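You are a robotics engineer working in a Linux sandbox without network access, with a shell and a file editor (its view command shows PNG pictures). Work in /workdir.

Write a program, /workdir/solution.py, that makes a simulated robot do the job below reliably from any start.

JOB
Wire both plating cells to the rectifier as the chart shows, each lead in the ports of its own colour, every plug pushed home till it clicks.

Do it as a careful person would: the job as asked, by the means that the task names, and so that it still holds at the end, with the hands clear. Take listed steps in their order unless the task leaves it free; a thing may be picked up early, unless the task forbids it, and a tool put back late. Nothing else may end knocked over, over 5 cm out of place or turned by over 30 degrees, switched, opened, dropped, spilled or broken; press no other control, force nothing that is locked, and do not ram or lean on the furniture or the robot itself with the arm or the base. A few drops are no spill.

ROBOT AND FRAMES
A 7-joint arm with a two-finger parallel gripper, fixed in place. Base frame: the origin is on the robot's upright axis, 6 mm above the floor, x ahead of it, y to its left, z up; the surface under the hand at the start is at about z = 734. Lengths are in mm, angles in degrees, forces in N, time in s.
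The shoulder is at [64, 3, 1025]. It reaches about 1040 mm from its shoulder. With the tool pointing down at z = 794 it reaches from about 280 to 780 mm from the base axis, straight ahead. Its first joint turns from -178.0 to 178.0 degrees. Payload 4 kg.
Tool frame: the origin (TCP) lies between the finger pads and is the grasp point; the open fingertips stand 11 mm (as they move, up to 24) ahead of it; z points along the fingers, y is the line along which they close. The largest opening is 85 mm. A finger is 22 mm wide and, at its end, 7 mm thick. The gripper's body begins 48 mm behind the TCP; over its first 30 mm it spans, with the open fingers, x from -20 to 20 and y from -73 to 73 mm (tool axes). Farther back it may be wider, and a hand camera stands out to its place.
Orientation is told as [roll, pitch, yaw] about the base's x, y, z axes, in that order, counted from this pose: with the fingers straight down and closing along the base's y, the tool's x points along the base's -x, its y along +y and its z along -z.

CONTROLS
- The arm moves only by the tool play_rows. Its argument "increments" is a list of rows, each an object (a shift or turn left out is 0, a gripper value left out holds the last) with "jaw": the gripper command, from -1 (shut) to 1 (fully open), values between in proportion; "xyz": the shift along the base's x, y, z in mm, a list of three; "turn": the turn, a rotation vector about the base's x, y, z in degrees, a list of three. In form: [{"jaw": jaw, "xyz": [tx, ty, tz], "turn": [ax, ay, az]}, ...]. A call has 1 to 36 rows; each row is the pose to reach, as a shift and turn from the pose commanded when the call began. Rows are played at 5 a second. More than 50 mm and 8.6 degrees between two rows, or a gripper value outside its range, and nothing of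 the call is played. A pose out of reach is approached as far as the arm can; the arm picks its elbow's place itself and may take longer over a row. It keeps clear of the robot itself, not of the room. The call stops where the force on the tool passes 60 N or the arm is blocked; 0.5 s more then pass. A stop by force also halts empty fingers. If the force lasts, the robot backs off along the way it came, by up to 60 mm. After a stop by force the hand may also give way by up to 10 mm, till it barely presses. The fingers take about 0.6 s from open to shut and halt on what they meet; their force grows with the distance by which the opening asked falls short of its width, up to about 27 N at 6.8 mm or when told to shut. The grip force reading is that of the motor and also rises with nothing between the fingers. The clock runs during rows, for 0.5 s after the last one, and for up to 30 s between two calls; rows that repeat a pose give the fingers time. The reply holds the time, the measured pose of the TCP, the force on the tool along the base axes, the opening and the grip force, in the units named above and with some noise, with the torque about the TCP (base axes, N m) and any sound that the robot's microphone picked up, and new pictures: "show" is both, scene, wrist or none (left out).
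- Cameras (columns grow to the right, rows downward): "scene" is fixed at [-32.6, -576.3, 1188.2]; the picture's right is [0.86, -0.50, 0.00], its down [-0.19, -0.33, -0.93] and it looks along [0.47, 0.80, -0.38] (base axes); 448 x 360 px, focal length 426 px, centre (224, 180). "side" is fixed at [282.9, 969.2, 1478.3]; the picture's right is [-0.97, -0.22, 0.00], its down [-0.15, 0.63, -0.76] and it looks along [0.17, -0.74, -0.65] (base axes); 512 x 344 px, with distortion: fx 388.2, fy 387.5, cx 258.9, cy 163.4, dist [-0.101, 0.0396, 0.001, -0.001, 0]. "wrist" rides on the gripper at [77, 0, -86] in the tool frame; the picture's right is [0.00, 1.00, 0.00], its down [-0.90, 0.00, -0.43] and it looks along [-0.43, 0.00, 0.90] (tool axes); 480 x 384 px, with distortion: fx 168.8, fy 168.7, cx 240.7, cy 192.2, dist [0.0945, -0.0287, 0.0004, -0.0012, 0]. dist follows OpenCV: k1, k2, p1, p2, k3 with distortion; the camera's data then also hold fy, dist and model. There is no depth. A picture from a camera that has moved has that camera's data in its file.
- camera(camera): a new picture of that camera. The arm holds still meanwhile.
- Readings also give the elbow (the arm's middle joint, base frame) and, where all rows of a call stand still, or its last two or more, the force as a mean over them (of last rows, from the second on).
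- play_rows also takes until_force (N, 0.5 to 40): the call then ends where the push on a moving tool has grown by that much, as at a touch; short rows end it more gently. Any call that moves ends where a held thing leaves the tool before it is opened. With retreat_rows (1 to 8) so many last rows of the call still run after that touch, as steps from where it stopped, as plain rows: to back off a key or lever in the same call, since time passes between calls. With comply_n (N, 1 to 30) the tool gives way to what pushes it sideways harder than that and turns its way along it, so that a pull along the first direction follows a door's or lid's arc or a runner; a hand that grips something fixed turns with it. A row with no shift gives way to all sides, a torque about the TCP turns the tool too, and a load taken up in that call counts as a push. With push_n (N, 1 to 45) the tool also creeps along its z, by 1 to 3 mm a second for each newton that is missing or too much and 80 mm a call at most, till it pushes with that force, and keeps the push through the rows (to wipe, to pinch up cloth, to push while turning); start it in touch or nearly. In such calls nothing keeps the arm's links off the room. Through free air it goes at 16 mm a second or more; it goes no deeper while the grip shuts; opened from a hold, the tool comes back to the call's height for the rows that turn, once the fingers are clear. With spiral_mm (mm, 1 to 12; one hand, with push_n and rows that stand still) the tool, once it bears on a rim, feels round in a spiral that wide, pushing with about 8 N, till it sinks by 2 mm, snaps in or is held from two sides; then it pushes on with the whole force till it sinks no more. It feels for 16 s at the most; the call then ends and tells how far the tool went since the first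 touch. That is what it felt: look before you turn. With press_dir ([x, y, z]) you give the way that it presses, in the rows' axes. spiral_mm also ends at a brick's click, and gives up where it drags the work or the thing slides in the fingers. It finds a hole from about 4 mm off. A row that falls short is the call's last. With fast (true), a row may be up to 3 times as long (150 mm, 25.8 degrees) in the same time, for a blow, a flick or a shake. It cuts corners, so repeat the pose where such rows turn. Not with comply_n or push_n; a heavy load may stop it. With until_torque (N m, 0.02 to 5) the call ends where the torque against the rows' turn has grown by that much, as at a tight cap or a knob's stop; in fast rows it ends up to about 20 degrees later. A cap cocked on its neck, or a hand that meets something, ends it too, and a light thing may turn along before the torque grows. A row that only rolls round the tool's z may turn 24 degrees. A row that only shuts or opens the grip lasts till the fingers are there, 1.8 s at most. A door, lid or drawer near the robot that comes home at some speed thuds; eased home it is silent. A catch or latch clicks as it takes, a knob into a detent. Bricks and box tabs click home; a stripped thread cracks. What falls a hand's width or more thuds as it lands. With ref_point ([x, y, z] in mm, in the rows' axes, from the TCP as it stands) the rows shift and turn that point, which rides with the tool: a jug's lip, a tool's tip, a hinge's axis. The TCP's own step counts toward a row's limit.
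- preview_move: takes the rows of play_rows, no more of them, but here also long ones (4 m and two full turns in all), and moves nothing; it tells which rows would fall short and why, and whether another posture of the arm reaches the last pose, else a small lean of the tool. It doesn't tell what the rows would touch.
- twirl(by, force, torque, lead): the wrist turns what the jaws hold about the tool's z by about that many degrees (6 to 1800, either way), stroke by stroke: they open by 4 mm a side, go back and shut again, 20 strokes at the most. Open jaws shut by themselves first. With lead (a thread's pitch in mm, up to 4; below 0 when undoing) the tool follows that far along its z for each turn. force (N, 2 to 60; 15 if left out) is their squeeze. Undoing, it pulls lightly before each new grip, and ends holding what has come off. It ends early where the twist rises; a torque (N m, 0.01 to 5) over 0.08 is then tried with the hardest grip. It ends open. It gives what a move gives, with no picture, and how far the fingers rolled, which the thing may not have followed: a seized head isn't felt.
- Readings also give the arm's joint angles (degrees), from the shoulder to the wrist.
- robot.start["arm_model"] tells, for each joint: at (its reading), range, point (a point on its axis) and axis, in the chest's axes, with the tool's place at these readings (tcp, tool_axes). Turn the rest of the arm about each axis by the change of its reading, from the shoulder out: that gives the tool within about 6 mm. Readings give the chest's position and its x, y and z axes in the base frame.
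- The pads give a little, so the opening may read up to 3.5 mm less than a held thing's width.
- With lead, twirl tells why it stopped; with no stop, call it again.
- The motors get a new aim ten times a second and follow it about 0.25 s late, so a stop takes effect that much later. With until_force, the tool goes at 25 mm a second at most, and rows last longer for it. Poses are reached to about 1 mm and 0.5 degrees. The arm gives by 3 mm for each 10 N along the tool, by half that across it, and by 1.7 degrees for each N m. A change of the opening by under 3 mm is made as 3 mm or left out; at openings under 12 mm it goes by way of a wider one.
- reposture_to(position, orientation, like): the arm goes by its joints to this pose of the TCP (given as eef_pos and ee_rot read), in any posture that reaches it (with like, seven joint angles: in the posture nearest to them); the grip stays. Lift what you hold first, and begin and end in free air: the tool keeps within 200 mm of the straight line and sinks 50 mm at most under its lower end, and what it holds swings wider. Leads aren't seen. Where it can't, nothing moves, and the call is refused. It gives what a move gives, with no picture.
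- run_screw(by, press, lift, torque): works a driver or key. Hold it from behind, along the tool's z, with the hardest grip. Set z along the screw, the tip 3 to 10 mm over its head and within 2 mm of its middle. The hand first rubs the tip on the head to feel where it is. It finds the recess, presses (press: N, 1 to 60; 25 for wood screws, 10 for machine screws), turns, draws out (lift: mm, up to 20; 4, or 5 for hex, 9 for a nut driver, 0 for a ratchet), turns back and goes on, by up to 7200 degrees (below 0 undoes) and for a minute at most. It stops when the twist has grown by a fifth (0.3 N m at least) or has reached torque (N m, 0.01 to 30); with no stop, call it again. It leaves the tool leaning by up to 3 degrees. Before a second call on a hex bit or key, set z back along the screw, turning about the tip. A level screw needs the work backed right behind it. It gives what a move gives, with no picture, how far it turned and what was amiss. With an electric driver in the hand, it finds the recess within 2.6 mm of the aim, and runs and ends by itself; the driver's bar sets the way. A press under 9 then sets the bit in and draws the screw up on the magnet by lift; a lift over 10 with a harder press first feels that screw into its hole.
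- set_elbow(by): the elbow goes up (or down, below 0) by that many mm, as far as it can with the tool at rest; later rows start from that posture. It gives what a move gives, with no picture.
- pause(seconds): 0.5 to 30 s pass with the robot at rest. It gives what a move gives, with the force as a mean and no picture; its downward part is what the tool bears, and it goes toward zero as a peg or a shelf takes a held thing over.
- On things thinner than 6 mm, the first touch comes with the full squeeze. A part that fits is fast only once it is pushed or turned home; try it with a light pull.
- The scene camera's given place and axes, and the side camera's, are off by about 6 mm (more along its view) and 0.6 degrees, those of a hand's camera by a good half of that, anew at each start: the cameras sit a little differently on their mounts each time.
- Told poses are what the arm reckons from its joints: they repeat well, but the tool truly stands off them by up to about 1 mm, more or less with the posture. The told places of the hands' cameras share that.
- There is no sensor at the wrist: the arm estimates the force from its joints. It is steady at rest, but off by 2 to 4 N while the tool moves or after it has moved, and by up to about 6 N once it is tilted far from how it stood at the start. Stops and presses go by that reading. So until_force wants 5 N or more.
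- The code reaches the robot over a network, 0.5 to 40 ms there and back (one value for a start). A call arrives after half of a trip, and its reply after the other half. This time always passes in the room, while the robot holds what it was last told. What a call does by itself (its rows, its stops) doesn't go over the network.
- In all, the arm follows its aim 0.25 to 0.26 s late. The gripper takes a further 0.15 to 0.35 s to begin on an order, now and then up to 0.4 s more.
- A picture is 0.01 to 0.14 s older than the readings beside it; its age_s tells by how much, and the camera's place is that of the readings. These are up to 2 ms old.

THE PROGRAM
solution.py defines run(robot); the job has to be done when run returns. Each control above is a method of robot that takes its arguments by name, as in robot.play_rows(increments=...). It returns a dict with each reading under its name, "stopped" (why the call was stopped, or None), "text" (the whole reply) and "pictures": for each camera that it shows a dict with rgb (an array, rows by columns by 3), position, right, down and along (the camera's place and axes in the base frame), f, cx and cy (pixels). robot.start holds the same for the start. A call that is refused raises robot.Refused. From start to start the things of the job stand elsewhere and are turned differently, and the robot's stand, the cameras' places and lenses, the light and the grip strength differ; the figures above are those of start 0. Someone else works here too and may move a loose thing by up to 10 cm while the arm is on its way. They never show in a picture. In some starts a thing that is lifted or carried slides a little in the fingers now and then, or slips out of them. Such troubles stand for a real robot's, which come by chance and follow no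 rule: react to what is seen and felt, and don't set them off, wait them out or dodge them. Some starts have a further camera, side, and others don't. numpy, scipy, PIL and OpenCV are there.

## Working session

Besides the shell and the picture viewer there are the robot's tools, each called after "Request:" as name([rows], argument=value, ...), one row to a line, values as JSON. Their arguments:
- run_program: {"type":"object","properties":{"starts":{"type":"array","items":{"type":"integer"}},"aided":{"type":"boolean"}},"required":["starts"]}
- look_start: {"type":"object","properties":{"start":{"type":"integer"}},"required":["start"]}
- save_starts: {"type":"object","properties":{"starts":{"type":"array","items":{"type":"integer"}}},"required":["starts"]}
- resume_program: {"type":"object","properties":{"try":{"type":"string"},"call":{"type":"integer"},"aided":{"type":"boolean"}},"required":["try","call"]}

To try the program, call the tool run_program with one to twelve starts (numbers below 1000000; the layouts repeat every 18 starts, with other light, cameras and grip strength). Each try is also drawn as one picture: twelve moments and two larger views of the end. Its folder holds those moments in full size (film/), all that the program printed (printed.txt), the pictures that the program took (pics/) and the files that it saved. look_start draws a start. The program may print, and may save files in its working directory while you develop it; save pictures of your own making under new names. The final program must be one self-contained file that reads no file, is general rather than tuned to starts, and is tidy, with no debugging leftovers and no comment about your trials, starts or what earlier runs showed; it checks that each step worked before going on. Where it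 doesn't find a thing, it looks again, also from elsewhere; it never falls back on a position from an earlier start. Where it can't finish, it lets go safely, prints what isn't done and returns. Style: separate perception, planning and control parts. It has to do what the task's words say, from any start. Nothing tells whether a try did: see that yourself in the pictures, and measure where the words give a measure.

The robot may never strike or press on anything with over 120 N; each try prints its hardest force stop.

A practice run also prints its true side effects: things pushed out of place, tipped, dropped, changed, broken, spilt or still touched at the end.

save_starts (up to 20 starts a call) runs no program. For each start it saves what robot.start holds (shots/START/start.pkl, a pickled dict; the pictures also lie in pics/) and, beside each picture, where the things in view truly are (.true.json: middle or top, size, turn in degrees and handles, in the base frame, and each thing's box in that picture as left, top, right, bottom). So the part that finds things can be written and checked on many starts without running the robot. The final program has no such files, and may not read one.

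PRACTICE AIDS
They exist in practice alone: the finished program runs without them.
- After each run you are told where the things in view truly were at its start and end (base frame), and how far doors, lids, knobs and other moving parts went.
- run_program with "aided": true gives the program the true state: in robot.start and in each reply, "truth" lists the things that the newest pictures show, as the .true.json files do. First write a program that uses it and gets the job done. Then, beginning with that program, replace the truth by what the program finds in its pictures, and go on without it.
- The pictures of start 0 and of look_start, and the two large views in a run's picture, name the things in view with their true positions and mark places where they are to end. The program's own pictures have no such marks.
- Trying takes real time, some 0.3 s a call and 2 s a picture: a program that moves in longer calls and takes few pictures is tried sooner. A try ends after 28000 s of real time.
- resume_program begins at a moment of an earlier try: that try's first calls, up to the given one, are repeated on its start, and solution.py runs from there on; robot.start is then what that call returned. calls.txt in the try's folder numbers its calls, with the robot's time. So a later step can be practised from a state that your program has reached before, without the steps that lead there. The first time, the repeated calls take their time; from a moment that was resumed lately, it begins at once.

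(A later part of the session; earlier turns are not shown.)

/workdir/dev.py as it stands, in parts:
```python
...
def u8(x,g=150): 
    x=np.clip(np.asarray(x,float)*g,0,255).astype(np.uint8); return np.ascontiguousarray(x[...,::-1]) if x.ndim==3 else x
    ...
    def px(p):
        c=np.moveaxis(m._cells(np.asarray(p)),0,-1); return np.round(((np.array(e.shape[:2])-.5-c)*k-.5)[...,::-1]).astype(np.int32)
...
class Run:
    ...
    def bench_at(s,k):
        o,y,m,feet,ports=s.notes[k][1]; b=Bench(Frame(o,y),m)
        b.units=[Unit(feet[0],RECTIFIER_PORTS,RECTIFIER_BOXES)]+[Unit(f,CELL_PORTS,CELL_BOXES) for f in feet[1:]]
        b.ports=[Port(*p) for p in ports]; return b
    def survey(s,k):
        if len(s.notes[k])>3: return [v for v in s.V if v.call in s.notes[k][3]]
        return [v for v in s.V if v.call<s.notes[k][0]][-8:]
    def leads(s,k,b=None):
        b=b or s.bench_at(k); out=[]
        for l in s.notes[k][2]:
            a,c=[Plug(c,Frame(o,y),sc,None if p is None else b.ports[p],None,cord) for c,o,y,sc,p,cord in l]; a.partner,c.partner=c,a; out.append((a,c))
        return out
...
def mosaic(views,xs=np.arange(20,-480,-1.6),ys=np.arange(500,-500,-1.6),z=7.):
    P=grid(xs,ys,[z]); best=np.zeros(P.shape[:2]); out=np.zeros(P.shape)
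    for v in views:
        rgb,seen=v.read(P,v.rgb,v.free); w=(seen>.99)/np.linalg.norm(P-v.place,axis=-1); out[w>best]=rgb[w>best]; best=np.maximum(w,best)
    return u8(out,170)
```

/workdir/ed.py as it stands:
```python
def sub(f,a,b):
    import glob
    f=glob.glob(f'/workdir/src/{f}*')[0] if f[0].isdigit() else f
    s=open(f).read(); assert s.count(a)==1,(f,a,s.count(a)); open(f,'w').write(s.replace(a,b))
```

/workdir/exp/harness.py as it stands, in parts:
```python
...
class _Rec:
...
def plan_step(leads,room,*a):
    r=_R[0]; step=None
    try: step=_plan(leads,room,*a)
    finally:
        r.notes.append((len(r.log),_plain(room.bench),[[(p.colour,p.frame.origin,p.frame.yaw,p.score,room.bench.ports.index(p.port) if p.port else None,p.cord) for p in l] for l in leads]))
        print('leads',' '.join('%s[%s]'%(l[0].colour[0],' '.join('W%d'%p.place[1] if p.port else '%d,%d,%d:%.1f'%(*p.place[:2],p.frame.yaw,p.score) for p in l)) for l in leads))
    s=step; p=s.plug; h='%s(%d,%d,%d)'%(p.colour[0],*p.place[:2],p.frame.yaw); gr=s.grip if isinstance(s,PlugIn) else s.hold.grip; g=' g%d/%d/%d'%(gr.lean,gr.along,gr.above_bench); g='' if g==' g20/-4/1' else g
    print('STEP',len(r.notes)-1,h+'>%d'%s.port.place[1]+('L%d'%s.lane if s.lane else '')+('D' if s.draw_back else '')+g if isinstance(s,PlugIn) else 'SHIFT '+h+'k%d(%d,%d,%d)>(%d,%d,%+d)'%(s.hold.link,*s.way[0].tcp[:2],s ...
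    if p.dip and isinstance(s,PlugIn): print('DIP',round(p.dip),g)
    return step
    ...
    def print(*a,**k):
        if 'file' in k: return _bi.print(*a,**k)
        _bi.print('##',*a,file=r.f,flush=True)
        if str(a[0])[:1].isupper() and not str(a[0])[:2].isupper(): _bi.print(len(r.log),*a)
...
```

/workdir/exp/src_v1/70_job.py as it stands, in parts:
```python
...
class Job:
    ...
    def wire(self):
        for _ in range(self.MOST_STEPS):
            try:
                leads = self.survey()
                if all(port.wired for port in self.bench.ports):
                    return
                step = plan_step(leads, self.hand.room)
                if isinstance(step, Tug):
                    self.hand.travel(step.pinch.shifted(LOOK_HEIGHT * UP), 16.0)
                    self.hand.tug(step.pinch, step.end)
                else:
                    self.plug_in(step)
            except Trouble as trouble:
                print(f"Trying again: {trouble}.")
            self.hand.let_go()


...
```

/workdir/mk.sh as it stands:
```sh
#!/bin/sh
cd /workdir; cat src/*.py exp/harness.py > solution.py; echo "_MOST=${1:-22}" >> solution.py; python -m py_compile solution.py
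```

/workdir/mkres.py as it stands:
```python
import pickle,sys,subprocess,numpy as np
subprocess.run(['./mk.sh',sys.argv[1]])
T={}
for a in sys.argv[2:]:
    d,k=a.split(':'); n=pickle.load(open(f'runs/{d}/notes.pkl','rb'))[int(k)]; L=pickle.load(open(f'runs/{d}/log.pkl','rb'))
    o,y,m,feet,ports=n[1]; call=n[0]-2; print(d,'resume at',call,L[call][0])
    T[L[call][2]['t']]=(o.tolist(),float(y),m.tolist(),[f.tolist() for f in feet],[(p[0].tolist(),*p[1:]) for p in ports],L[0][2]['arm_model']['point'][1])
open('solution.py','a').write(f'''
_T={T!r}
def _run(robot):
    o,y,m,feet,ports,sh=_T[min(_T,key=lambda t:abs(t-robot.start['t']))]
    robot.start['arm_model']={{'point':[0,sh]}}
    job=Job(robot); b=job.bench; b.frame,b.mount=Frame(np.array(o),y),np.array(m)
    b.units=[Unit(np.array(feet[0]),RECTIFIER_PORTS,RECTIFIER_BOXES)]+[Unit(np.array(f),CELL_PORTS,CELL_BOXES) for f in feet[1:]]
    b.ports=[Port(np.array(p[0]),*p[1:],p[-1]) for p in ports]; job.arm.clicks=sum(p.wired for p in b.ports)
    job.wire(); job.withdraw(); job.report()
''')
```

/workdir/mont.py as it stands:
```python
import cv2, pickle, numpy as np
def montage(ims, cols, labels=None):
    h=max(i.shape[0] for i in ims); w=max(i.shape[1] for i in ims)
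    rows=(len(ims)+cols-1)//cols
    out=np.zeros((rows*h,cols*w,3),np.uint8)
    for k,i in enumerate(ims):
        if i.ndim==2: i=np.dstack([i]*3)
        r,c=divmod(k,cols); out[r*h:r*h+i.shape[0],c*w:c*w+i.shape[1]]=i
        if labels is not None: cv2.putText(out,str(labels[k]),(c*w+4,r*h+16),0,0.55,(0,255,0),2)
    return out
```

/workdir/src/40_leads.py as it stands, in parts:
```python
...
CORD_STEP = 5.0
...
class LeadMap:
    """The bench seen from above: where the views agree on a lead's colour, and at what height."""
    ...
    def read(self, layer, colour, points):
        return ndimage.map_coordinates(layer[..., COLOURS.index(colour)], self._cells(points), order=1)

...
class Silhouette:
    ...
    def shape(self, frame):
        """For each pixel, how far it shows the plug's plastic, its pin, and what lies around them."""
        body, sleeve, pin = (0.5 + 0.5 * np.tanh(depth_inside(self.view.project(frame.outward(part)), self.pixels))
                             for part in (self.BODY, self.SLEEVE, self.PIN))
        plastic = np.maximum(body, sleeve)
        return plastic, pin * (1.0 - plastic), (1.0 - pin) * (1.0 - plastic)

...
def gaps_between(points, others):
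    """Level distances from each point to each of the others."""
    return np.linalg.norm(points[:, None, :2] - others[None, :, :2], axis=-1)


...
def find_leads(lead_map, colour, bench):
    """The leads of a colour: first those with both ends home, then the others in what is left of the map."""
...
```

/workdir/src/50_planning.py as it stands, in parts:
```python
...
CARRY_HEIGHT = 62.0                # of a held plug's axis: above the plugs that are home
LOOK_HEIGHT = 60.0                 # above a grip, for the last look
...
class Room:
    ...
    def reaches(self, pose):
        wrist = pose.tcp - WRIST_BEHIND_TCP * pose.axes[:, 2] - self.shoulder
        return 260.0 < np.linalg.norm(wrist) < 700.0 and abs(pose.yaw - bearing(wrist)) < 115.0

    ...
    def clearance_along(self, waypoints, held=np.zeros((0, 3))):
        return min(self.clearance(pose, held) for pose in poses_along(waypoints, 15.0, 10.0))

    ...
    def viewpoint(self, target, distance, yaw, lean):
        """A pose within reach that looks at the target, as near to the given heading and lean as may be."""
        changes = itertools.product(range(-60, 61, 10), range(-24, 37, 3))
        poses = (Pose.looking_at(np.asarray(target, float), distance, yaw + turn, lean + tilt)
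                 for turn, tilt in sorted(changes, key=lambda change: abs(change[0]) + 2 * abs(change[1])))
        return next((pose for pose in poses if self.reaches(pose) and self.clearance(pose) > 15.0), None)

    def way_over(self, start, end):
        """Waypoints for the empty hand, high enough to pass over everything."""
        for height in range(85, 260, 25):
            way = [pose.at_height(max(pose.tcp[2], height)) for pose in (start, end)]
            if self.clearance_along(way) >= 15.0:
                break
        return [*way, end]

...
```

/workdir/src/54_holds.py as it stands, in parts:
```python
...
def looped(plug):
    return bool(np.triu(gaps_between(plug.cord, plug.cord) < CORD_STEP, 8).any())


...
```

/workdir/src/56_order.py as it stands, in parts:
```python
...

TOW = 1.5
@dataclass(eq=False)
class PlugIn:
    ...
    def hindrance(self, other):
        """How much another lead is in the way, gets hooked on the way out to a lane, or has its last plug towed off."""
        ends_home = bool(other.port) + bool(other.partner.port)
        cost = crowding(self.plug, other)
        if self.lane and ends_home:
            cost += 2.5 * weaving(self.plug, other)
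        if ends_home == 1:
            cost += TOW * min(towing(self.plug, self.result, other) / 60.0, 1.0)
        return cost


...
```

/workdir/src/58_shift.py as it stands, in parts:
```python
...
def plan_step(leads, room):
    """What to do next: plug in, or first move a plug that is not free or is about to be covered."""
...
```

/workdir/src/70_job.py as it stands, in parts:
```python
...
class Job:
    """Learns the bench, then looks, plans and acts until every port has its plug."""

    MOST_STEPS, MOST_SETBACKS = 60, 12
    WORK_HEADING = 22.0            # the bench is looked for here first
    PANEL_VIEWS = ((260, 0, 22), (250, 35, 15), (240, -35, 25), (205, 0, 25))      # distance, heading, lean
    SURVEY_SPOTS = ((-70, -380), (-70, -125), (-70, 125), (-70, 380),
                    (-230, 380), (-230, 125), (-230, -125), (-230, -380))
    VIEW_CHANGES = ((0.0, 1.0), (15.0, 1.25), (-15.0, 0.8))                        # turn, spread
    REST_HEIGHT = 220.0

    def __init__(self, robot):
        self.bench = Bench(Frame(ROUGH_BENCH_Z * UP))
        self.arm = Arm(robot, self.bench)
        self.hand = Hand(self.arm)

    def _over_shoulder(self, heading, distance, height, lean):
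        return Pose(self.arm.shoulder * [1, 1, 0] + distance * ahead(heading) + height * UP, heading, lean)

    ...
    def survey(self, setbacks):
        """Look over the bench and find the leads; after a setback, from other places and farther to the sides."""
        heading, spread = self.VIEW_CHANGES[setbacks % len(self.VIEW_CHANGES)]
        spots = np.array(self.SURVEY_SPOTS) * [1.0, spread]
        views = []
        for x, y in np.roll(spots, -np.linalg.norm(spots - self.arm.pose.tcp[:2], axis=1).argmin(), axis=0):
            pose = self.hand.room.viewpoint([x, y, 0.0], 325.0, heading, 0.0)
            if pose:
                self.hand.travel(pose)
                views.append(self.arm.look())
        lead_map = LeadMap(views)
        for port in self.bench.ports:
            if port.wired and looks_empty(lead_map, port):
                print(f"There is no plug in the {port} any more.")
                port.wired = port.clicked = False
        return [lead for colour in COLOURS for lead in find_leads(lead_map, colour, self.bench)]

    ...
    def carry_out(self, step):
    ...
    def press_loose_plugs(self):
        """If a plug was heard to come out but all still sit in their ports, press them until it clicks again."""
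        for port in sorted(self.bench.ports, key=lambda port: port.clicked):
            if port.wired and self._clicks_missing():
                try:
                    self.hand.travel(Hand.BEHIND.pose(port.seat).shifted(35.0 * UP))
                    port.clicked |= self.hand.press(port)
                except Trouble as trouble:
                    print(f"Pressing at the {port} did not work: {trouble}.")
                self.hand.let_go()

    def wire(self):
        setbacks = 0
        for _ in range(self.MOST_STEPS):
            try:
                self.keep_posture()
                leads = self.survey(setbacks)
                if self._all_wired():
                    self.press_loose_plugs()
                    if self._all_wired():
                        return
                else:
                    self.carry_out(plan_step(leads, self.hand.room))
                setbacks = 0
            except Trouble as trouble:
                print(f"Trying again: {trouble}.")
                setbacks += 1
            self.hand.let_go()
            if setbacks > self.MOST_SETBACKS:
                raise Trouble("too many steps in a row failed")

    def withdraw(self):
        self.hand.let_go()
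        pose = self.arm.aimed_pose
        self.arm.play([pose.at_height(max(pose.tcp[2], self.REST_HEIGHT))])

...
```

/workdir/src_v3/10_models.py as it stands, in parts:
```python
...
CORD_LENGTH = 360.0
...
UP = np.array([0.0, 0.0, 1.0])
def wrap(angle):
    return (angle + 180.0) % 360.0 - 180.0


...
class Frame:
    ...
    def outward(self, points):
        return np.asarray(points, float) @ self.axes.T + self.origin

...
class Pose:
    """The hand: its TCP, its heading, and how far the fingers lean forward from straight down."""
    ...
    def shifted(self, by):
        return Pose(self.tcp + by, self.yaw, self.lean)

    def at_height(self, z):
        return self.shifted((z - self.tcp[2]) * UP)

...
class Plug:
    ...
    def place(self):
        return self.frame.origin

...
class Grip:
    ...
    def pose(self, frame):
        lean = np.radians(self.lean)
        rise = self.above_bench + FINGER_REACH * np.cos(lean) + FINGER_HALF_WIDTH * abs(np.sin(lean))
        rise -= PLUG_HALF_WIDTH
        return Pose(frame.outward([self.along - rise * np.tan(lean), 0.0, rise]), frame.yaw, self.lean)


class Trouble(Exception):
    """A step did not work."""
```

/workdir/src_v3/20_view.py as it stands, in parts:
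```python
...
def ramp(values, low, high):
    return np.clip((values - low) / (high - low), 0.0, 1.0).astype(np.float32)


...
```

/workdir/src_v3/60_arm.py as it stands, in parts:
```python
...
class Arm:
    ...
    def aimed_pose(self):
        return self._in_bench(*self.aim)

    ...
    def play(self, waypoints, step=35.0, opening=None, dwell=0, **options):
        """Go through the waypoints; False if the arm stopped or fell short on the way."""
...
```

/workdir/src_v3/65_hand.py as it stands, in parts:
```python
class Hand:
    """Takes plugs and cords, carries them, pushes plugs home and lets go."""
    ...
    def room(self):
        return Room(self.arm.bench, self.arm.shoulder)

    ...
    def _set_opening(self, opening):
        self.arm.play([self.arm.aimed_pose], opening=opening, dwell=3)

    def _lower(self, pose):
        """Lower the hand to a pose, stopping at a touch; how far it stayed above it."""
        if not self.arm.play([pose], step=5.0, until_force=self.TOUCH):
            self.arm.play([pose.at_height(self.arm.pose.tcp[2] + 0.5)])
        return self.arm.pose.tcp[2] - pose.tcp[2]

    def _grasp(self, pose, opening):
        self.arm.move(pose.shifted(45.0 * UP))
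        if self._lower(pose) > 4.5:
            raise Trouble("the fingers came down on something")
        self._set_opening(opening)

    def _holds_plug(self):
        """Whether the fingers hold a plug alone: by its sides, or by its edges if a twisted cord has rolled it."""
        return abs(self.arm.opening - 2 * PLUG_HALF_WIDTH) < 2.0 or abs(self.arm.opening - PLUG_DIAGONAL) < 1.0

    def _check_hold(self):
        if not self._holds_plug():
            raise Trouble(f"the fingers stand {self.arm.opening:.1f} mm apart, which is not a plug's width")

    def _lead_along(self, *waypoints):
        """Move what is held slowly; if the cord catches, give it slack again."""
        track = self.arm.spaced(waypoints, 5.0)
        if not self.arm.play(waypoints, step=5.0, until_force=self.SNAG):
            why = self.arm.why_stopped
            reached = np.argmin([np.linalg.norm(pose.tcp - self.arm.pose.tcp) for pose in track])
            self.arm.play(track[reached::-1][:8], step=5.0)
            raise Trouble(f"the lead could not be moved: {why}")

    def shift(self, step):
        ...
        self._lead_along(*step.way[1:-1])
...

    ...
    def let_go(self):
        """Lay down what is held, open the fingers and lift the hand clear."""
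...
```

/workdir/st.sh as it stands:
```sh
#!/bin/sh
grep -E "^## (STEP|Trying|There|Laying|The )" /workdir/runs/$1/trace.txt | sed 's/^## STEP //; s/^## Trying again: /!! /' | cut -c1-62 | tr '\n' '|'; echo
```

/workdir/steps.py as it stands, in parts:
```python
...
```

View /workdir/v/a.png

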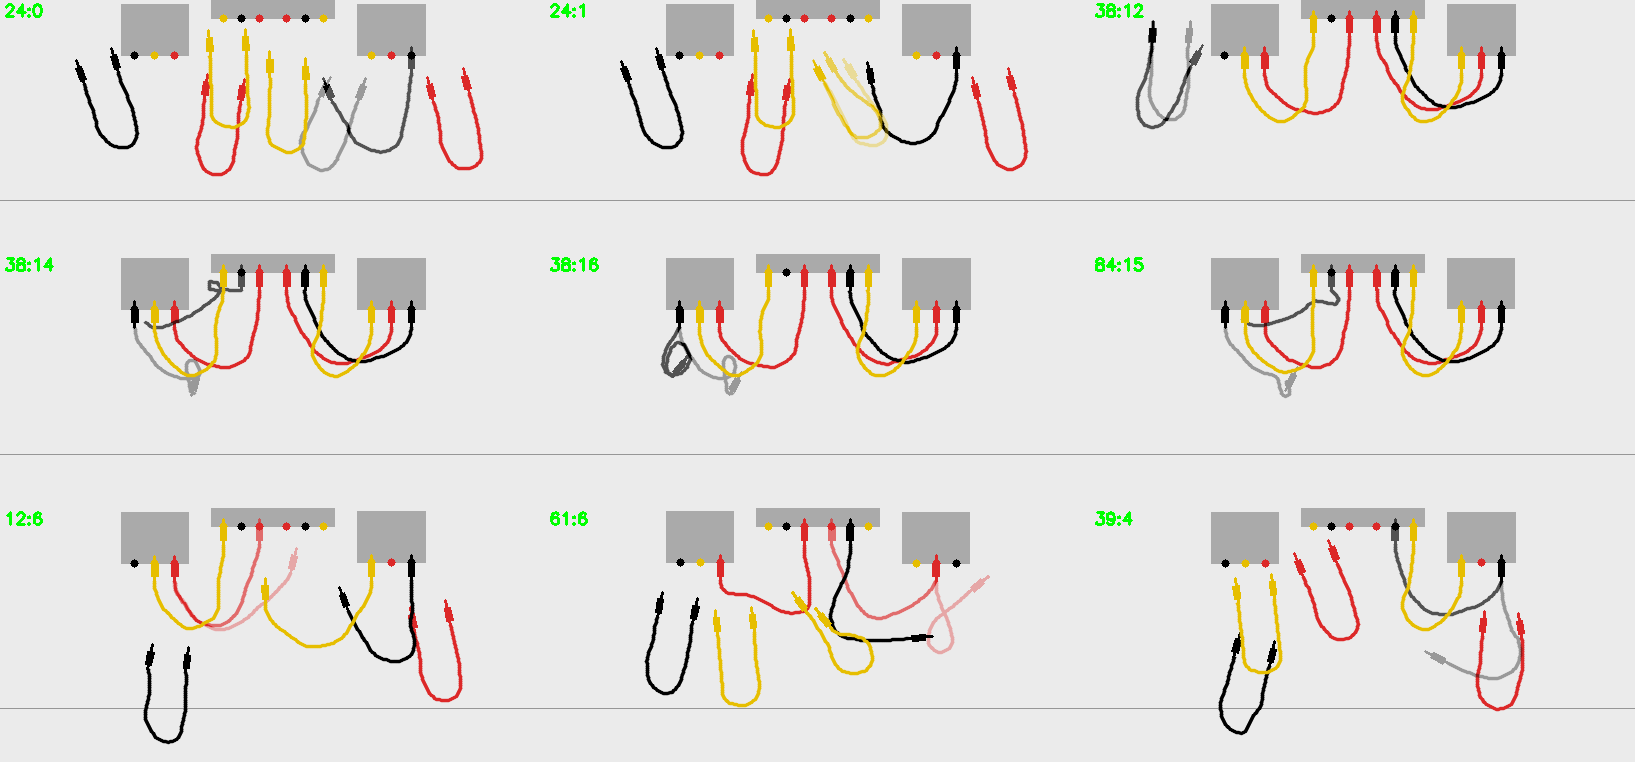

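```bash
cd /workdir && python - <<'E'
from ed import sub
sub('56','''TOW = 1.5
''','')
sub('56','TOW * min','1.5 * min')
sub('65','''            self.arm.play([pose], step=5.0, until_force=self.TOUCH)
''','''            self.arm.play([pose], step=5.0, until_force=self.TOUCH)

    def leave_for(self, pose):
        """Go towards a pose slowly and by feel; False if something holds the hand back."""
        self.arm.play(self.room.way_over(self.arm.aimed_pose, pose), step=5.0, until_force=self.SNAG)
        return not self.arm.reply["stopped"]

    def _work_off(self, left, turn):
        """Go back to give a caught cord slack, turn the hand, work the fingers and draw them out upwards."""
        self.arm.play(self.room.way_over(self.arm.aimed_pose, left), step=5.0)
        low = Pose(left.tcp, left.yaw + turn).at_height(CARRY_HEIGHT)
        if self.room.reaches(low) and self.room.clearance_along([left, low]) > 3.0:
            self.arm.play([low], step=5.0, until_force=self.SNAG)
        for opening in (2 * self.OPEN, self.ASTRIDE, self.OPEN):
            self._set_opening(opening)
        self.leave_for(self.arm.aimed_pose.shifted(2 * LOOK_HEIGHT * UP))

    def come_away(self, far):
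        """Go to a pose farther off than a lead would reach, working off any cord that has caught on a finger."""
        left = self.arm.aimed_pose
        for turn in (0.0, 80.0, -80.0, 160.0, -160.0, 0.0):
            if self.leave_for(far):
                return
            print("Freeing the hand: something holds it back.")
            self._work_off(left, turn)
        raise Trouble("the hand could not be freed")
''')
sub('70','''    def wire(self):
        setbacks = 0
        for _ in range(self.MOST_STEPS):
            try:
''','''    def clear_hand(self):
        """Make sure that no cord has caught on the hand before it moves fast again."""
        x, y = max(self.SURVEY_SPOTS, key=lambda spot: abs(spot[1] - self.arm.pose.tcp[1]) - spot[0])
        far = self.hand.room.viewpoint([x, y, 0.0], self.SURVEY_DISTANCE, 0.0, 0.0)
        self.hand.come_away(far or self._over_shoulder(self.WORK_HEADING, 420, 340, 0))

    def wire(self):
        setbacks, step = 0, None
        for _ in range(self.MOST_STEPS):
            try:
''')
sub('70','''                    self.carry_out(plan_step(leads, self.hand.room))
''','''                    step = plan_step(leads, self.hand.room)
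                    self.carry_out(step)
''')
sub('70','''            self.hand.let_go()
            if setbacks > self''','''            self.hand.let_go()
            if setbacks or isinstance(step, Shift):
                self.clear_hand()
            if setbacks > self''')
sub('70','''325.0, heading''','''self.SURVEY_DISTANCE, heading''')
sub('70','''    VIEW_CHANGES =''','''    SURVEY_DISTANCE = 325.0
    VIEW_CHANGES =''')
sub('70','''        self.arm.play([pose.at_height(max(pose.tcp[2], self.REST_HEIGHT))])''','''        self.hand.leave_for(pose.at_height(max(pose.tcp[2], self.REST_HEIGHT)))''')
s=open('mkres.py').read().replace("d,k=a.split(':')","d,k,c=a.split(':')").replace("call=n[0]-2","call=int(c)").replace("    job.wire(); job.withdraw()","""    _wo=Hand._work_off
    def wo(s,*a): robot.camera(camera='wrist'); _wo(s,*a); robot.camera(camera='wrist')
    Hand._work_off=wo; robot.camera(camera='wrist')
    try: job.clear_hand(); job.wire()
    except Trouble as e: print('Stopped',e)
    job.withdraw()""")
open('mkres2.py','w').write(s)
E
python mkres2.py 10 024_start138:16:607; awk 'length>120' src/*.py; sed -n 605,610p runs/024_start138/calls.txt | cut -c1-120
```

```text
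024_start138 resume at 607 play_rows
605 1137.6 s play_rows
606 1139.3 s play_rows
607 1142.7 s play_rows
608 1145.3 s play_rows
609 1147.4 s play_rows
610 1149.3 s play_rows
```

Request:
resume_program(try="024_start138", call=607)

```text
start 138: the program ran to its end; ended at 2023 s after 359 calls; force stops 0; side effects: none; picture: runs/025_start138/film.png
truly, at the start (base frame, mm): black lead middle [418.0, 555.0, 747.0]; black plug middle [528.0, 607.0, 751.0], turned -84.0 degrees; yellow lead middle [248.0, 188.0, 746.0]; yellow plug middle [335.0, 274.0, 751.0], turned -65.0 degrees; yellow plug middle [370.0, 201.0, 751.0], turned -65.0 degrees; red lead middle [390.0, 231.0, 749.0]; red plug middle [498.0, 291.0, 751.0], turned -82.0 degrees; red plug middle [508.0, 212.0, 751.0], turned -82.0 degrees; yellow lead middle [443.0, 106.0, 747.0]; yellow plug middle [564.0, 119.0, 751.0], turned -103.0 degrees; yellow plug middle [546.0, 41.0, 751.0], turned -103.0 degrees; black lead middle [395.0, -63.0, 747.0]; black plug middle [509.0, -20.0, 751.0], turned -89.0 degrees; black plug middle [511.0, -100.0, 751.0], turned -89.0 degrees; red lead middle [378.0, -247.0, 747.0]; red plug middle [444.0, -144.0, 751.0], turned -52.0 degrees
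truly, at the end (base frame, mm): black lead middle [505.0, 297.0, 786.0]; black plug middle [486.0, 440.0, 784.0], turned -82.0 degrees; black plug middle [593.0, 217.0, 784.0], turned 127.0 degrees; yellow lead middle [444.0, 293.0, 765.0]; yellow plug middle [492.0, 396.0, 784.0], turned -83.0 degrees; yellow plug middle [589.0, 257.0, 784.0], turned -83.0 degrees; red lead middle [451.0, 232.0, 763.0]; red plug middle [497.0, 353.0, 783.0], turned -83.0 degrees; red plug middle [598.0, 177.0, 784.0], turned -84.0 degrees; yellow lead middle [473.0, -7.0, 763.0]; yellow plug middle [614.0, 38.0, 784.0], turned -83.0 degrees; yellow plug middle [547.0, -76.0, 784.0], turned -83.0 degrees; black lead middle [489.0, -42.0, 764.0]; black plug middle [609.0, 78.0, 784.0], turned -82.0 degrees; black plug middle [557.0, -163.0, 784.0], turned -84.0 degrees; red lead middle [482.0, 0.0, 769.0]
3 Freeing the hand: something holds it back.
37 Trying again: the lead could not be moved: stopped in row 7: the force on the tool changed by as much as was asked.
65 Trying again: the lead could not be moved: stopped in row 8: the force on the tool changed by as much as was asked.
122 Trying again: the fingers came down on something.
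181 Trying again: the lead could not be moved: stopped in row 14: the force on the tool changed by as much as was asked.
305 Trying again: the plug has slipped too far in the fingers.
360 Both cells are wired, and every plug clicked home.
steps 10 real 961 cpu 81
```

```bash
cd /workdir && head -22 runs/025_start138/trace.txt | sed -E "s/ q \[[^]]*\]//; s/\{'stops so far': [0-9]+\}//" | cut -c1-150; ./st.sh 025_start138; grep -E "^## (probe|swing|push|DIP)|heard" runs/025_start138/trace.txt | cut -c1-110; python steps.py 025_start138 a 0 2 4 6 8 9; python - <<'E'
from dev import *
r=Run('025_start138'); a=cv2.imread('v/a.png'); ims=np.hstack([u8(v.rgb) for v in r.V[:3]]+[u8(r.V[-6].rgb)]); 
cv2.imwrite('v/a.png',np.vstack([cv2.resize(ims,(a.shape[1],375)),a]))
E
```

```text
1 camera
2 1144.5 {'until_force': 12.0} [362.6, 325.0, 838.2] [0.2, -0.2, -56.8] F [4.8, 7.7, -1.5] w 25.1 3.4 stopped in row 6: the force on the tool changed 
## Freeing the hand: something holds it back.
3 camera
4 1145.8  [355.9, 338.7, 837.1] [-0.2, -0.1, -58.2] F [1.4, 2.0, 0.4] w 23.8 0.1  
5 1146.9 {'until_force': 12.0} [356.0, 338.5, 819.3] [-0.2, -0.1, -58.2] F [-0.5, 0.9, 1.3] w 23.8 0.1 stopped in row 5: the held thing left the tool;
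6 1148.2  [356.0, 338.5, 819.2] [-0.2, -0.1, -58.2] F [-0.5, 0.9, 1.5] w 47.5 0.1  
7 1149.9  [356.0, 338.5, 819.2] [-0.2, -0.1, -58.2] F [-0.5, 1.1, 1.5] w 7.6 0.0  
8 1151.6  [356.0, 338.5, 819.2] [-0.2, -0.1, -58.2] F [-0.5, 1.0, 1.5] w 24.4 0.1  
9 1157.2 {'until_force': 12.0} [356.2, 338.1, 939.3] [-0.2, -0.1, -58.2] F [-1.8, 2.2, 1.4] w 24.4 0.1  
10 camera
11 1164.9 {'until_force': 12.0} [359.4, 159.5, 942.1] [0.1, -0.2, -39.1] F [-1.0, 1.9, 1.0] w 24.4 0.0  
12 1172.6 {'until_force': 12.0} [362.8, -19.1, 945.7] [0.1, -0.1, -19.7] F [0.1, 2.2, 2.6] w 24.4 0.0  
13 1180.3 {'until_force': 12.0} [366.3, -197.7, 949.4] [0.0, 0.2, -0.5] F [-0.1, 2.5, 1.9] w 24.4 0.0  
14 1183.5 {'until_force': 12.0} [367.3, -262.7, 950.5] [0.0, 0.0, 6.6] F [-0.4, 1.9, 1.9] w 24.4 0.1  
15 1184.2  [367.5, -262.4, 950.4] [0.0, 0.0, 6.6] F [-0.4, 1.9, 2.0] w 24.4 0.1  
16 camera
17 1185.5  [527.0, -243.4, 950.0] [0.1, 0.3, 6.6] F [-2.3, 1.2, 1.0] w 24.4 0.1  
18 camera
19 1188.0  [496.6, 9.4, 950.5] [0.0, 0.0, 6.6] F [-1.6, 1.3, 2.4] w 24.4 0.1  
20 camera
21 1189.7  [467.8, 257.6, 950.6] [-0.2, 0.0, 6.6] F [-0.1, 0.8, 0.5] w 24.4 0.1  
0 SHIFT b(-162,282,24)k2(-210,256,40)>(-254,266,+45) g0/0/0|!! the lead could not be moved: stopped in row 7: the force on|1 SHIFT b(-156,295,32)k4(-227,237,79)>(-271,246,+0) g0/0/0|!! the lead could not be moved: stopped in row 8: the force on|2 SHIFT b(-237,206,8)k2(-250,219,9)>(-83,405,-45) g0/0/0|3 SHIFT b(27,355,-7)k8(-128,353,119)>(-255,380,+0) g0/0/0|!! the fingers came down on something.|4 SHIFT b(-137,383,-125)k0(-137,383,54)>(-220,401,+90) g0/0/1|5 SHIFT b(-160,345,-58)k0(-160,345,-58)>(-228,295,+0) g0/0/1|!! the lead could not be moved: stopped in row 14: the force o|6 SHIFT b(-87,327,-3)k2(-136,349,-31)>(-144,433,+45) g0/0/0|7 SHIFT b(-170,391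,9)k0(-188,388,-15)>(-162,469,+45) g0/0/1|8 b(-196,417,20)>70 g36/-9/1|!! the plug has slipped too far in the fingers.|9 b(-208,426,63)>70|
## probe (0, 0) [0.5 1.  0.7] [-3.4  3.   0.4]
## swing 6.0 False
## probe (0, 2) [-0.5  1.1 -2.2] [-2.   2.7  1.2]
## swing 5.4 False
## probe (0, -2) [ 0.1  0.3 -6.8] [-3.   4.3 -0.3]
## swing 5.9 False
## probe (0, 4) [ 2.3  0.7 -1. ] [-1.6  2.8  1.7]
## swing 5.6 False
## probe (0, -4) [ 4.4  0.5 -8.2] [-2.4  4.1  0.5]
## swing 5.9 False
## probe (0, 0) [ 7.7 -0.2  0.4] [0.2 2.1 0.3]
## swing 0.9 True
354 2010.6  [576.7, 215.2, 804.2] [0.0, -18.8, 6.7] F [-18.3, -1.7, 2.5] w 13.9 26.9 q [-13, 70, -77, 100, -89
## push [ 6.1  0.1 -0.7] 23.8 True
```

View /workdir/v/a.png

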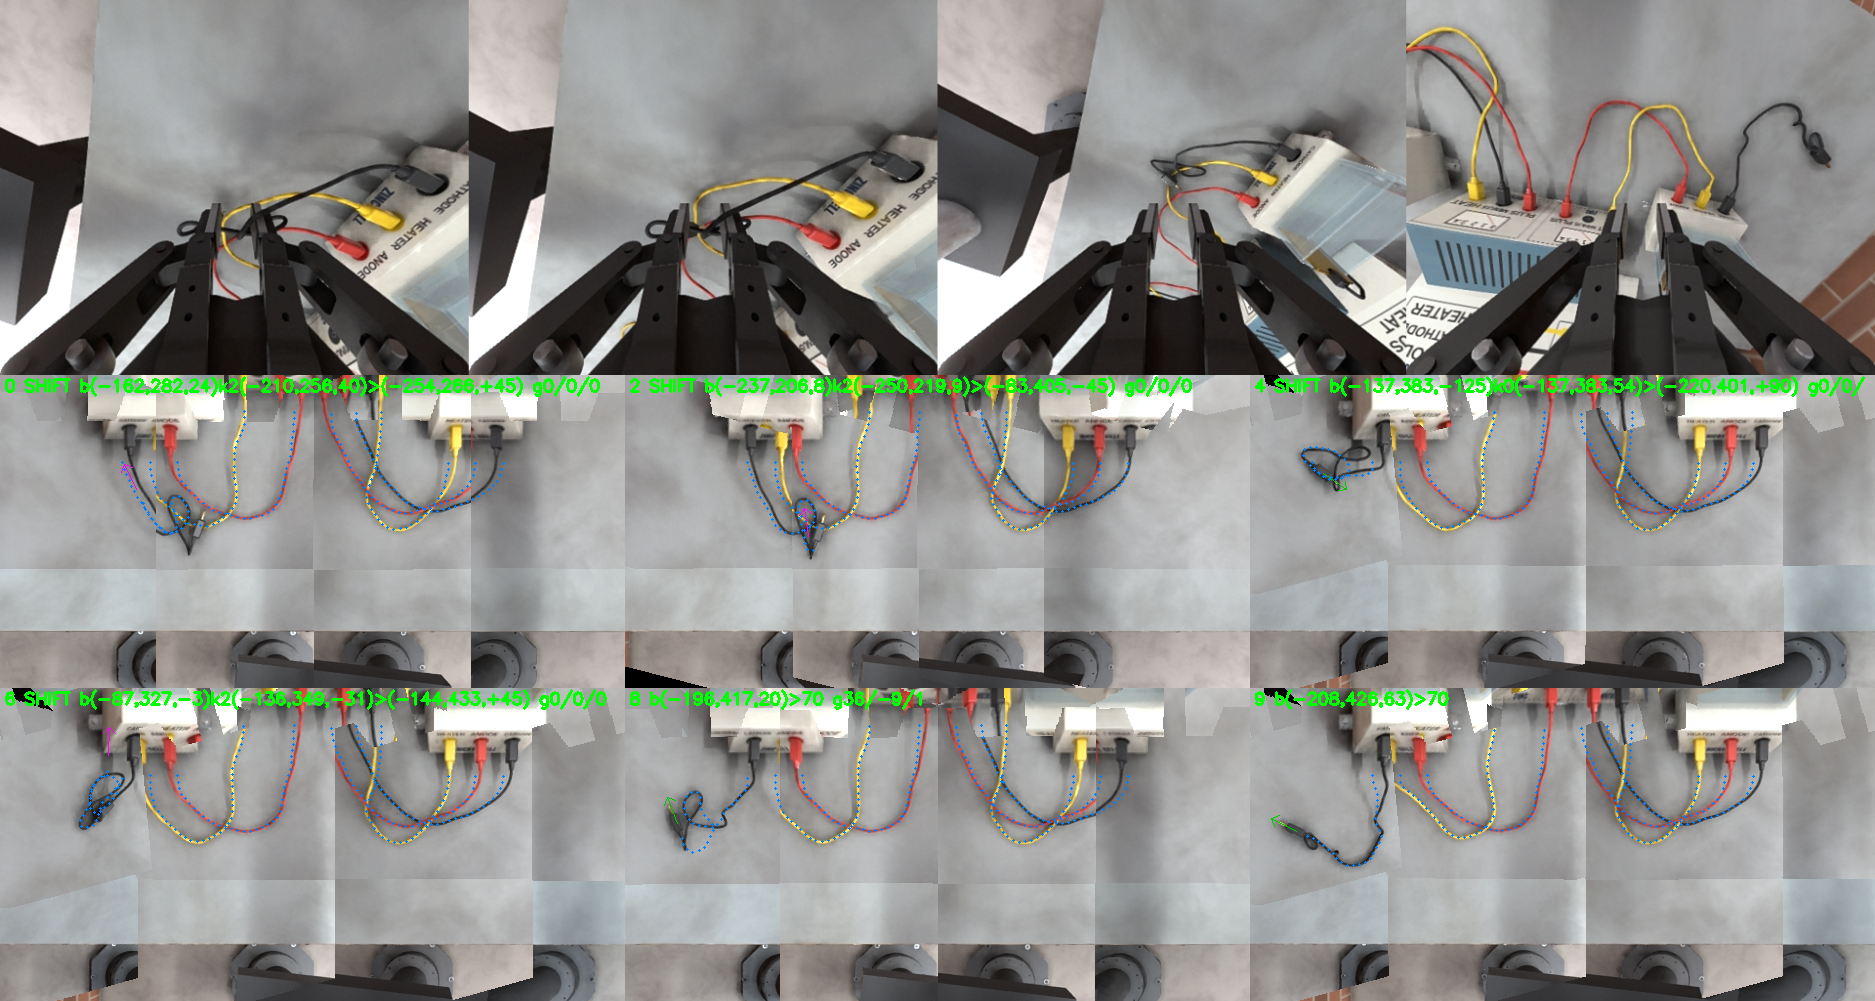

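```bash
cd /workdir && python - <<'E'
from ed import sub
sub('58','''for other in others + coming)
    return cost
''','''for other in others + coming)
    elif looped(plug):             # a tangle opens when it is drawn out, and balls up when it is given slack
        cost += 4.0 * ramp(np.linalg.norm(shift.way[-1].tcp - plug.partner.tail), 220.0, 80.0)
    return cost
''')
E
grep -B19 "STEP 7 " runs/023_start102/trace.txt | head -4 | cut -c1-130; python mkres2.py 16 024_start138:16:607 023_start102:7:$(grep -B18 "STEP 7 " runs/023_start102/trace.txt | head -1 | cut -d' ' -f1)
```

```text
240 532.3  [379.3, 492.2, 772.7] [0.1, -0.1, 133.1] F [0.3, 1.9, 1.9] w 24.0 0.0 q [28, 81, -83, 73, -101, -86, 34]  
241 535.6 {'until_force': 12.0} [379.1, 492.1, 840.1] [0.1, -0.1, 133.1] F [-1.4, 1.1, 0.2] w 24.0 0.0 q [28, 76, -86, 70, -105, -
242 539.4  [270.5, 571.5, 951.6] [-0.3, -0.3, 21.8] F [-1.7, -0.3, 0.0] w 24.0 0.2 q [47, 62, -75, 54, -121, -96, -77]  
243 camera
024_start138 resume at 607 play_rows
023_start102 resume at 241 play_rows
```

Request:
resume_program(try="024_start138", call=607)

```text
start 138: the program ran to its end; ended at 1578 s after 187 calls; force stops 0; side effects: none; picture: runs/026_start138/film.png
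truly, at the start (base frame, mm): black lead middle [418.0, 555.0, 747.0]; black plug middle [528.0, 607.0, 751.0], turned -84.0 degrees; yellow lead middle [248.0, 188.0, 746.0]; yellow plug middle [335.0, 274.0, 751.0], turned -65.0 degrees; yellow plug middle [370.0, 201.0, 751.0], turned -65.0 degrees; red lead middle [390.0, 231.0, 749.0]; red plug middle [498.0, 291.0, 751.0], turned -82.0 degrees; red plug middle [508.0, 212.0, 751.0], turned -82.0 degrees; yellow lead middle [443.0, 106.0, 747.0]; yellow plug middle [564.0, 119.0, 751.0], turned -103.0 degrees; yellow plug middle [546.0, 41.0, 751.0], turned -103.0 degrees; black lead middle [395.0, -63.0, 747.0]; black plug middle [509.0, -20.0, 751.0], turned -89.0 degrees; black plug middle [511.0, -100.0, 751.0], turned -89.0 degrees; red lead middle [378.0, -247.0, 747.0]; red plug middle [444.0, -144.0, 751.0], turned -52.0 degrees
truly, at the end (base frame, mm): black lead middle [498.0, 318.0, 792.0]; black plug middle [486.0, 440.0, 784.0], turned -82.0 degrees; black plug middle [593.0, 217.0, 784.0], turned 47.0 degrees; yellow lead middle [439.0, 299.0, 766.0]; yellow plug middle [492.0, 396.0, 784.0], turned -83.0 degrees; yellow plug middle [589.0, 257.0, 784.0], turned -83.0 degrees; red lead middle [450.0, 234.0, 764.0]; red plug middle [497.0, 353.0, 784.0], turned -83.0 degrees; red plug middle [598.0, 177.0, 784.0], turned -84.0 degrees; yellow lead middle [473.0, -7.0, 763.0]; yellow plug middle [614.0, 38.0, 784.0], turned -83.0 degrees; yellow plug middle [547.0, -76.0, 784.0], turned -83.0 degrees; black lead middle [489.0, -42.0, 764.0]; black plug middle [609.0, 78.0, 784.0], turned -82.0 degrees; black plug middle [557.0, -163.0, 784.0], turned -84.0 degrees; red lead middle [482.0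, 0.0, 769.0]
3 Freeing the hand: something holds it back.
95 Trying again: the lead could not be moved: stopped in row 28: the force on the tool changed by as much as was asked.
188 Both cells are wired, and every plug clicked home.
steps 5 real 393 cpu 42
```

Request:
resume_program(try="023_start102", call=241)

```text
start 102: the program ran to its end; ended at 1945 s after 456 calls; force stops 0; side effects: none; picture: runs/027_start102/film.png
truly, at the start (base frame, mm): black lead middle [418.0, 555.0, 749.0]; black plug middle [528.0, 606.0, 752.0], turned -84.0 degrees; black plug middle [537.0, 527.0, 752.0], turned -84.0 degrees; yellow lead middle [248.0, 188.0, 748.0]; yellow plug middle [335.0, 273.0, 752.0], turned -65.0 degrees; yellow plug middle [370.0, 201.0, 752.0], turned -65.0 degrees; red lead middle [390.0, 230.0, 750.0]; red plug middle [498.0, 291.0, 752.0], turned -83.0 degrees; red plug middle [509.0, 212.0, 752.0], turned -83.0 degrees; yellow lead middle [443.0, 106.0, 749.0]; yellow plug middle [564.0, 119.0, 752.0], turned -103.0 degrees; yellow plug middle [546.0, 41.0, 752.0], turned -103.0 degrees; black lead middle [395.0, -63.0, 749.0]; black plug middle [509.0, -20.0, 752.0], turned -89.0 degrees; black plug middle [511.0, -100.0, 752.0], turned -89.0 degrees; red lead middle [378.0, -247.0, 749.0]
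truly, at the end (base frame, mm): black lead middle [395.0, 486.0, 768.0]; black plug middle [486.0, 440.0, 785.0], turned -84.0 degrees; black plug middle [411.0, 498.0, 752.0], turned -103.0 degrees; yellow lead middle [259.0, 184.0, 748.0]; yellow plug middle [335.0, 273.0, 752.0], turned -65.0 degrees; yellow plug middle [395.0, 182.0, 752.0], turned -73.0 degrees; red lead middle [450.0, 234.0, 768.0]; red plug middle [497.0, 353.0, 786.0], turned -83.0 degrees; red plug middle [598.0, 177.0, 785.0], turned -84.0 degrees; yellow lead middle [443.0, 106.0, 749.0]; yellow plug middle [564.0, 119.0, 752.0], turned -103.0 degrees; yellow plug middle [546.0, 41.0, 752.0], turned -103.0 degrees; black lead middle [395.0, -63.0, 749.0]; black plug middle [509.0, -20.0, 752.0], turned -89.0 degrees; black plug middle [511.0, -100.0, 752.0], turned -89.0 degrees; red lead middle [378.0, -247.0, 749.0]
29 Trying again: the lead could not be moved: stopped in row 7: the force on the tool changed by as much as was asked.
57 Trying again: the lead could not be moved: stopped in row 7: the force on the tool changed by as much as was asked.
84 Trying again: the fingers came down on something.
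110 Trying again: the fingers came down on something.
139 Trying again: the lead could not be moved: stopped in row 11: the force on the tool changed by as much as was asked.
168 Trying again: the lead could not be moved: stopped in row 9: the force on the tool changed by as much as was asked.
252 Trying again: the fingers came down on something.
310 Trying again: the lead could not be moved: stopped in row 20: the force on the tool changed by as much as was asked.
337 Trying again: the fingers came down on something.
364 Trying again: the fingers came down on something.
392 Trying again: the lead could not be moved: stopped in row 7: the force on the tool changed by as much as was asked.
449 Trying again: the lead could not be moved: stopped in row 5: the held thing left the tool.
457 Not done: the yellow port of the zinc cell is empty; the black port of the nickel cell is empty; the red port of the nickel cell is empty; the yellow port of the nickel cell is empty; the black port of the zinc channel is empty; the yellow port of the zinc channel is empty; the yellow port of the nickel channel is empty; the black port of the nickel channel is empty; the red port of the nickel channel is empty.
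steps 16 real 1260 cpu 357
```

```bash
cd /workdir && cat > t38.py <<'E'
from dev import *
import re
r=Run(sys.argv[1]); ims=[]; labs=[]
T=open(r.dir+'/trace.txt').read().split('## STEP ')[1:]
s=.8; px=lambda p:np.round(np.stack([(470-np.asarray(p)[...,1])/s,(-90-np.asarray(p)[...,0])/s],-1)).astype(np.int32)
for t in T[:15]:
    m=re.match(r'(\d+) SHIFT .\((-?\d+),(-?\d+),-?\d+\)k(\d+)\((-?\d+),(-?\d+),-?\d+\)>\((-?\d+),(-?\d+)',t)
    if not m: continue
    k,x,y,link,a,b,c,d=map(int,m.groups()); im=mosaic(r.survey(k),np.arange(-90,-290,-s),np.arange(470,230,-s))
    p=min((p for l in r.leads(k) for p in l),key=lambda p:np.hypot(p.place[0]-x,p.place[1]-y))
    cv2.arrowedLine(im,px(p.place),px(p.frame.outward([30,0,0])),(0,200,0) if p.score>.45 else (255,0,255),1)
    cv2.arrowedLine(im,px([a,b]),px([c,d]),(0,0,255),1); ims.append(im); labs.append('%d k%d %.2f %s'%(k,link,p.score,'!' if 'Trying' in t else ''))
cv2.imwrite('v/a.png',montage(ims,5,labs))
E
python t38.py 027_start102
```

```text
(no output)
```

View /workdir/v/a.png

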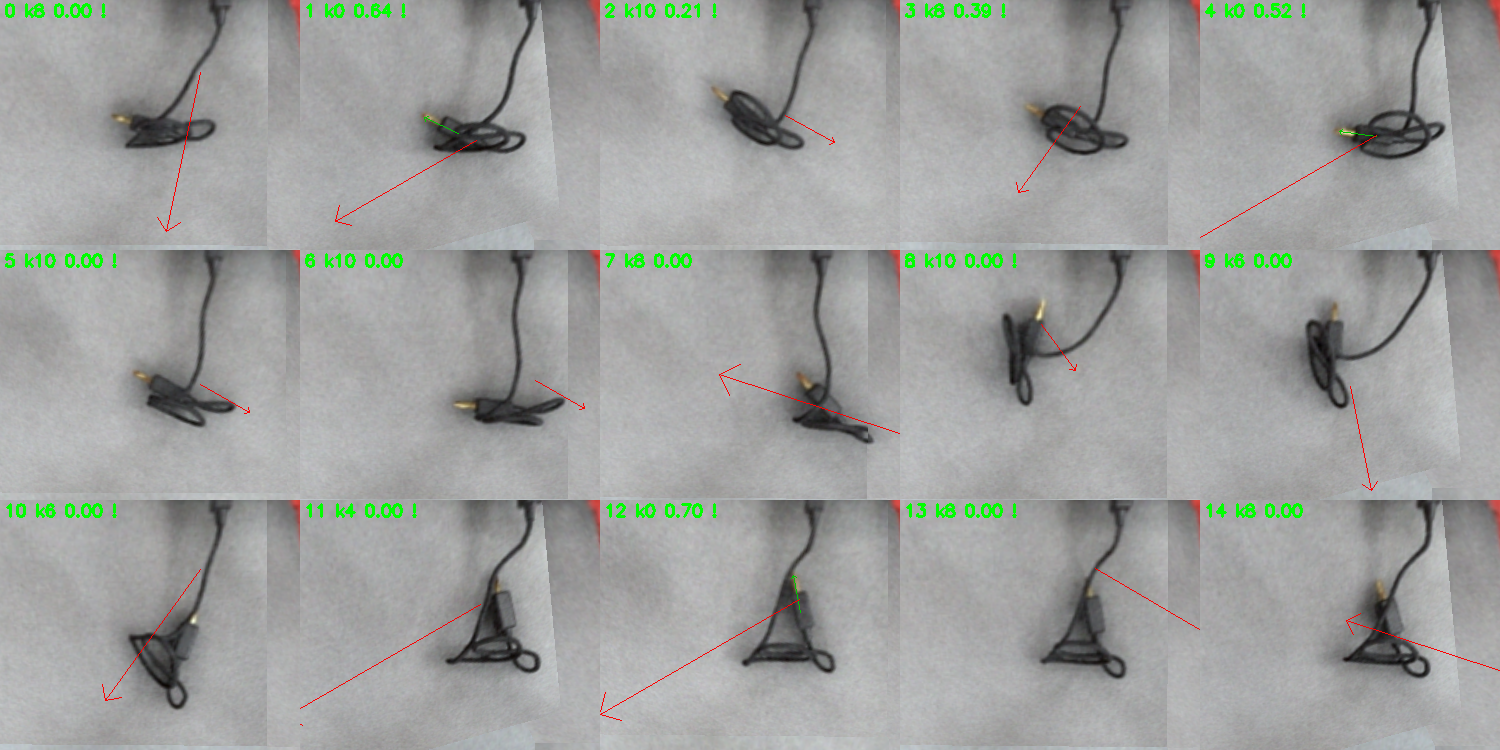

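```bash
cd /workdir && python - <<'E'
from ed import sub
sub('40','''        for other in others if length > 0.7 * CORD_LENGTH else []:
            totals = (costs + (np.linalg.norm((places - other.tail)[:, :2], axis=1) / 4.0) ** 2
                      + (wrap(yaws - other.frame.yaw) / 25.0) ** 2 + ((length - CORD_LENGTH) / 20.0) ** 2)
''','''        for other in others if length > 0.15 * CORD_LENGTH else []:
            gaps, missing = np.linalg.norm((places - other.tail)[:, :2], axis=1), abs(CORD_LENGTH - length)
            smooth = (gaps / 4.0) ** 2 + (wrap(yaws - other.frame.yaw) / 25.0) ** 2 + (missing / 20.0) ** 2
            totals = costs + np.minimum(smooth, COIL_COST + (gaps / 8.0) ** 2 + missing / 12.0)
''')
sub('40','''SURELY_SEEN = 0.45 ''','''COIL_COST = 25.0                   # of a cord that reaches its plug through a coil that cannot be followed
SURELY_SEEN = 0.45 ''')
sub('40','''    cord[:, 2] = ndimage''','''    cord = ndimage.zoom(cord, (CORD_POINTS / len(cord), 1), order=1, mode="nearest")
    cord[:, 2] = ndimage''')
sub('40','''LOST_LEAD_COST =''','''CORD_POINTS = int(CORD_LENGTH / CORD_STEP) + 1
LOST_LEAD_COST =''')
sub('52','np.arange(0.0, CORD_LENGTH + 1.0, CORD_STEP)','np.linspace(0.0, CORD_LENGTH, CORD_POINTS)')
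sub('54','''    return bool(np.triu(gaps_between(plug.cord, plug.cord) < CORD_STEP, 8).any())
''','''    """Whether a plug's cord crosses itself, or has lost some of its length in a coil."""
    gaps = gaps_between(plug.cord, plug.cord)
    return bool(np.triu(gaps < CORD_STEP, 8).any() or np.trace(gaps, 1) < 0.7 * CORD_LENGTH)
''')
E
cat > t39.py <<'E'
from dev import *
import os
d=lambda l:'%s[%s]'%(l[0].colour[0],' '.join('W%d'%p.place[1] if p.port else '%d,%d,%d:%.1f'%(*p.place[:2],p.frame.yaw,p.score) for p in l))
def same(a,b): return a[0].colour==b[0].colour and all(any(np.linalg.norm(p.place-q.place)<4 and abs(wrap(p.frame.yaw-q.frame.yaw))<15 for q in b) for p in a)
n=0
for a in sys.argv[1:]:
    name,ks=a.split(':'); r=Run(name)
    for k in eval(f'range(len(r.notes))[{ks.replace("_",":")}]'):
        b=r.bench_at(k); m=LeadMap(r.survey(k)); old=r.leads(k); n+=1
        for c in os.environ.get('C','red black yellow').split():
            new=find_leads(m,c,b); o=[l for l in old if l[0].colour==c]
            A=[d(l) for l in o if not any(same(l,x) for x in new)]; B=[d(l)+'len%d'%np.trace(gaps_between(l[0].cord,l[0].cord),1) for l in new if not any(same(l,x) for x in o)]
            if A or B: print(name,k,A,'->',B,flush=True)
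print(n)
E
export OMP_NUM_THREADS=1; (C=black timeout 560 python t39.py 027_start102:_ 025_start138:_ 023_start88:4_12 023_start107:2_19 > /tmp/a.txt 2>&1 & timeout 560 python t39.py 024_start90:1__3 024_start96:2__3 024_start105:1__3 024_start125:2__3 014_start67:10__3 013_start53:2__3 013_start42:4__3 > /tmp/b.txt 2>&1; wait); cat /tmp/a.txt /tmp/b.txt
```

```text
027_start102 0 ['b[W304 21,354,-7:0.0]'] -> ['b[W304 -191,350,74:0.6]len149']
027_start102 2 ['b[-60,347,-137:0.2 W304]'] -> ['b[W304 -182,354,50:0.7]len84']
027_start102 3 ['b[W304 -50,353,21:0.4]'] -> ['b[-188,341,63:0.6 W304]len90']
027_start102 5 ['b[W304 2,372,20:0.0]'] -> ['b[W304 -201,334,63:0.6]len94']
027_start102 6 ['b[W304 -6,328,-16:0.0]'] -> ['b[W304 -216,313,84:0.6]len104']
027_start102 8 ['b[W304 -16,351,16:0.0]'] -> ['b[W304 -161,367,-23:0.6]len109']
027_start102 9 ['b[W304 -79,302,-1:0.0]'] -> ['b[W304 -164,367,-10:0.5]len104']
027_start102 10 ['b[W304 -19,344,1:0.0]'] -> ['b[W304 -202,324,-22:0.4]len114']
027_start102 13 ['b[W304 9,363,3:0.0]'] -> ['b[W304 -183,316,8:0.7]len134']
027_start102 14 ['b[W304 -357,132,-164:0.0]'] -> ['b[W304 -184,322,12:0.5]len94']
027_start102 15 ['b[W304 -195,365,-124:0.3]'] -> ['b[-170,365,5:0.6 W304]len149']
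025_start138 0 ['b[W304 -162,282,24:0.0]'] -> ['b[-217,179,-81:0.3 W304]len164']
023_start107 4 ['b[-227,221,22:0.5 -311,171,-148:0.0]'] -> ['b[-222,188,-76:0.5 -227,221,22:0.5]len324']
023_start107 6 ['b[-226,221,21:0.5 -310,170,-146:0.0]'] -> ['b[-226,221,21:0.5 -212,255,74:0.4]len314']
023_start107 9 ['b[-227,221,21:0.5 -311,171,-147:0.0]'] -> ['b[-227,221,21:0.5 -213,256,73:0.3]len309']
51
34
```

```bash
cd /workdir && python mkres2.py 12 023_start102:7:241; awk 'length>120' src/*.py
```

```text
023_start102 resume at 241 play_rows
```

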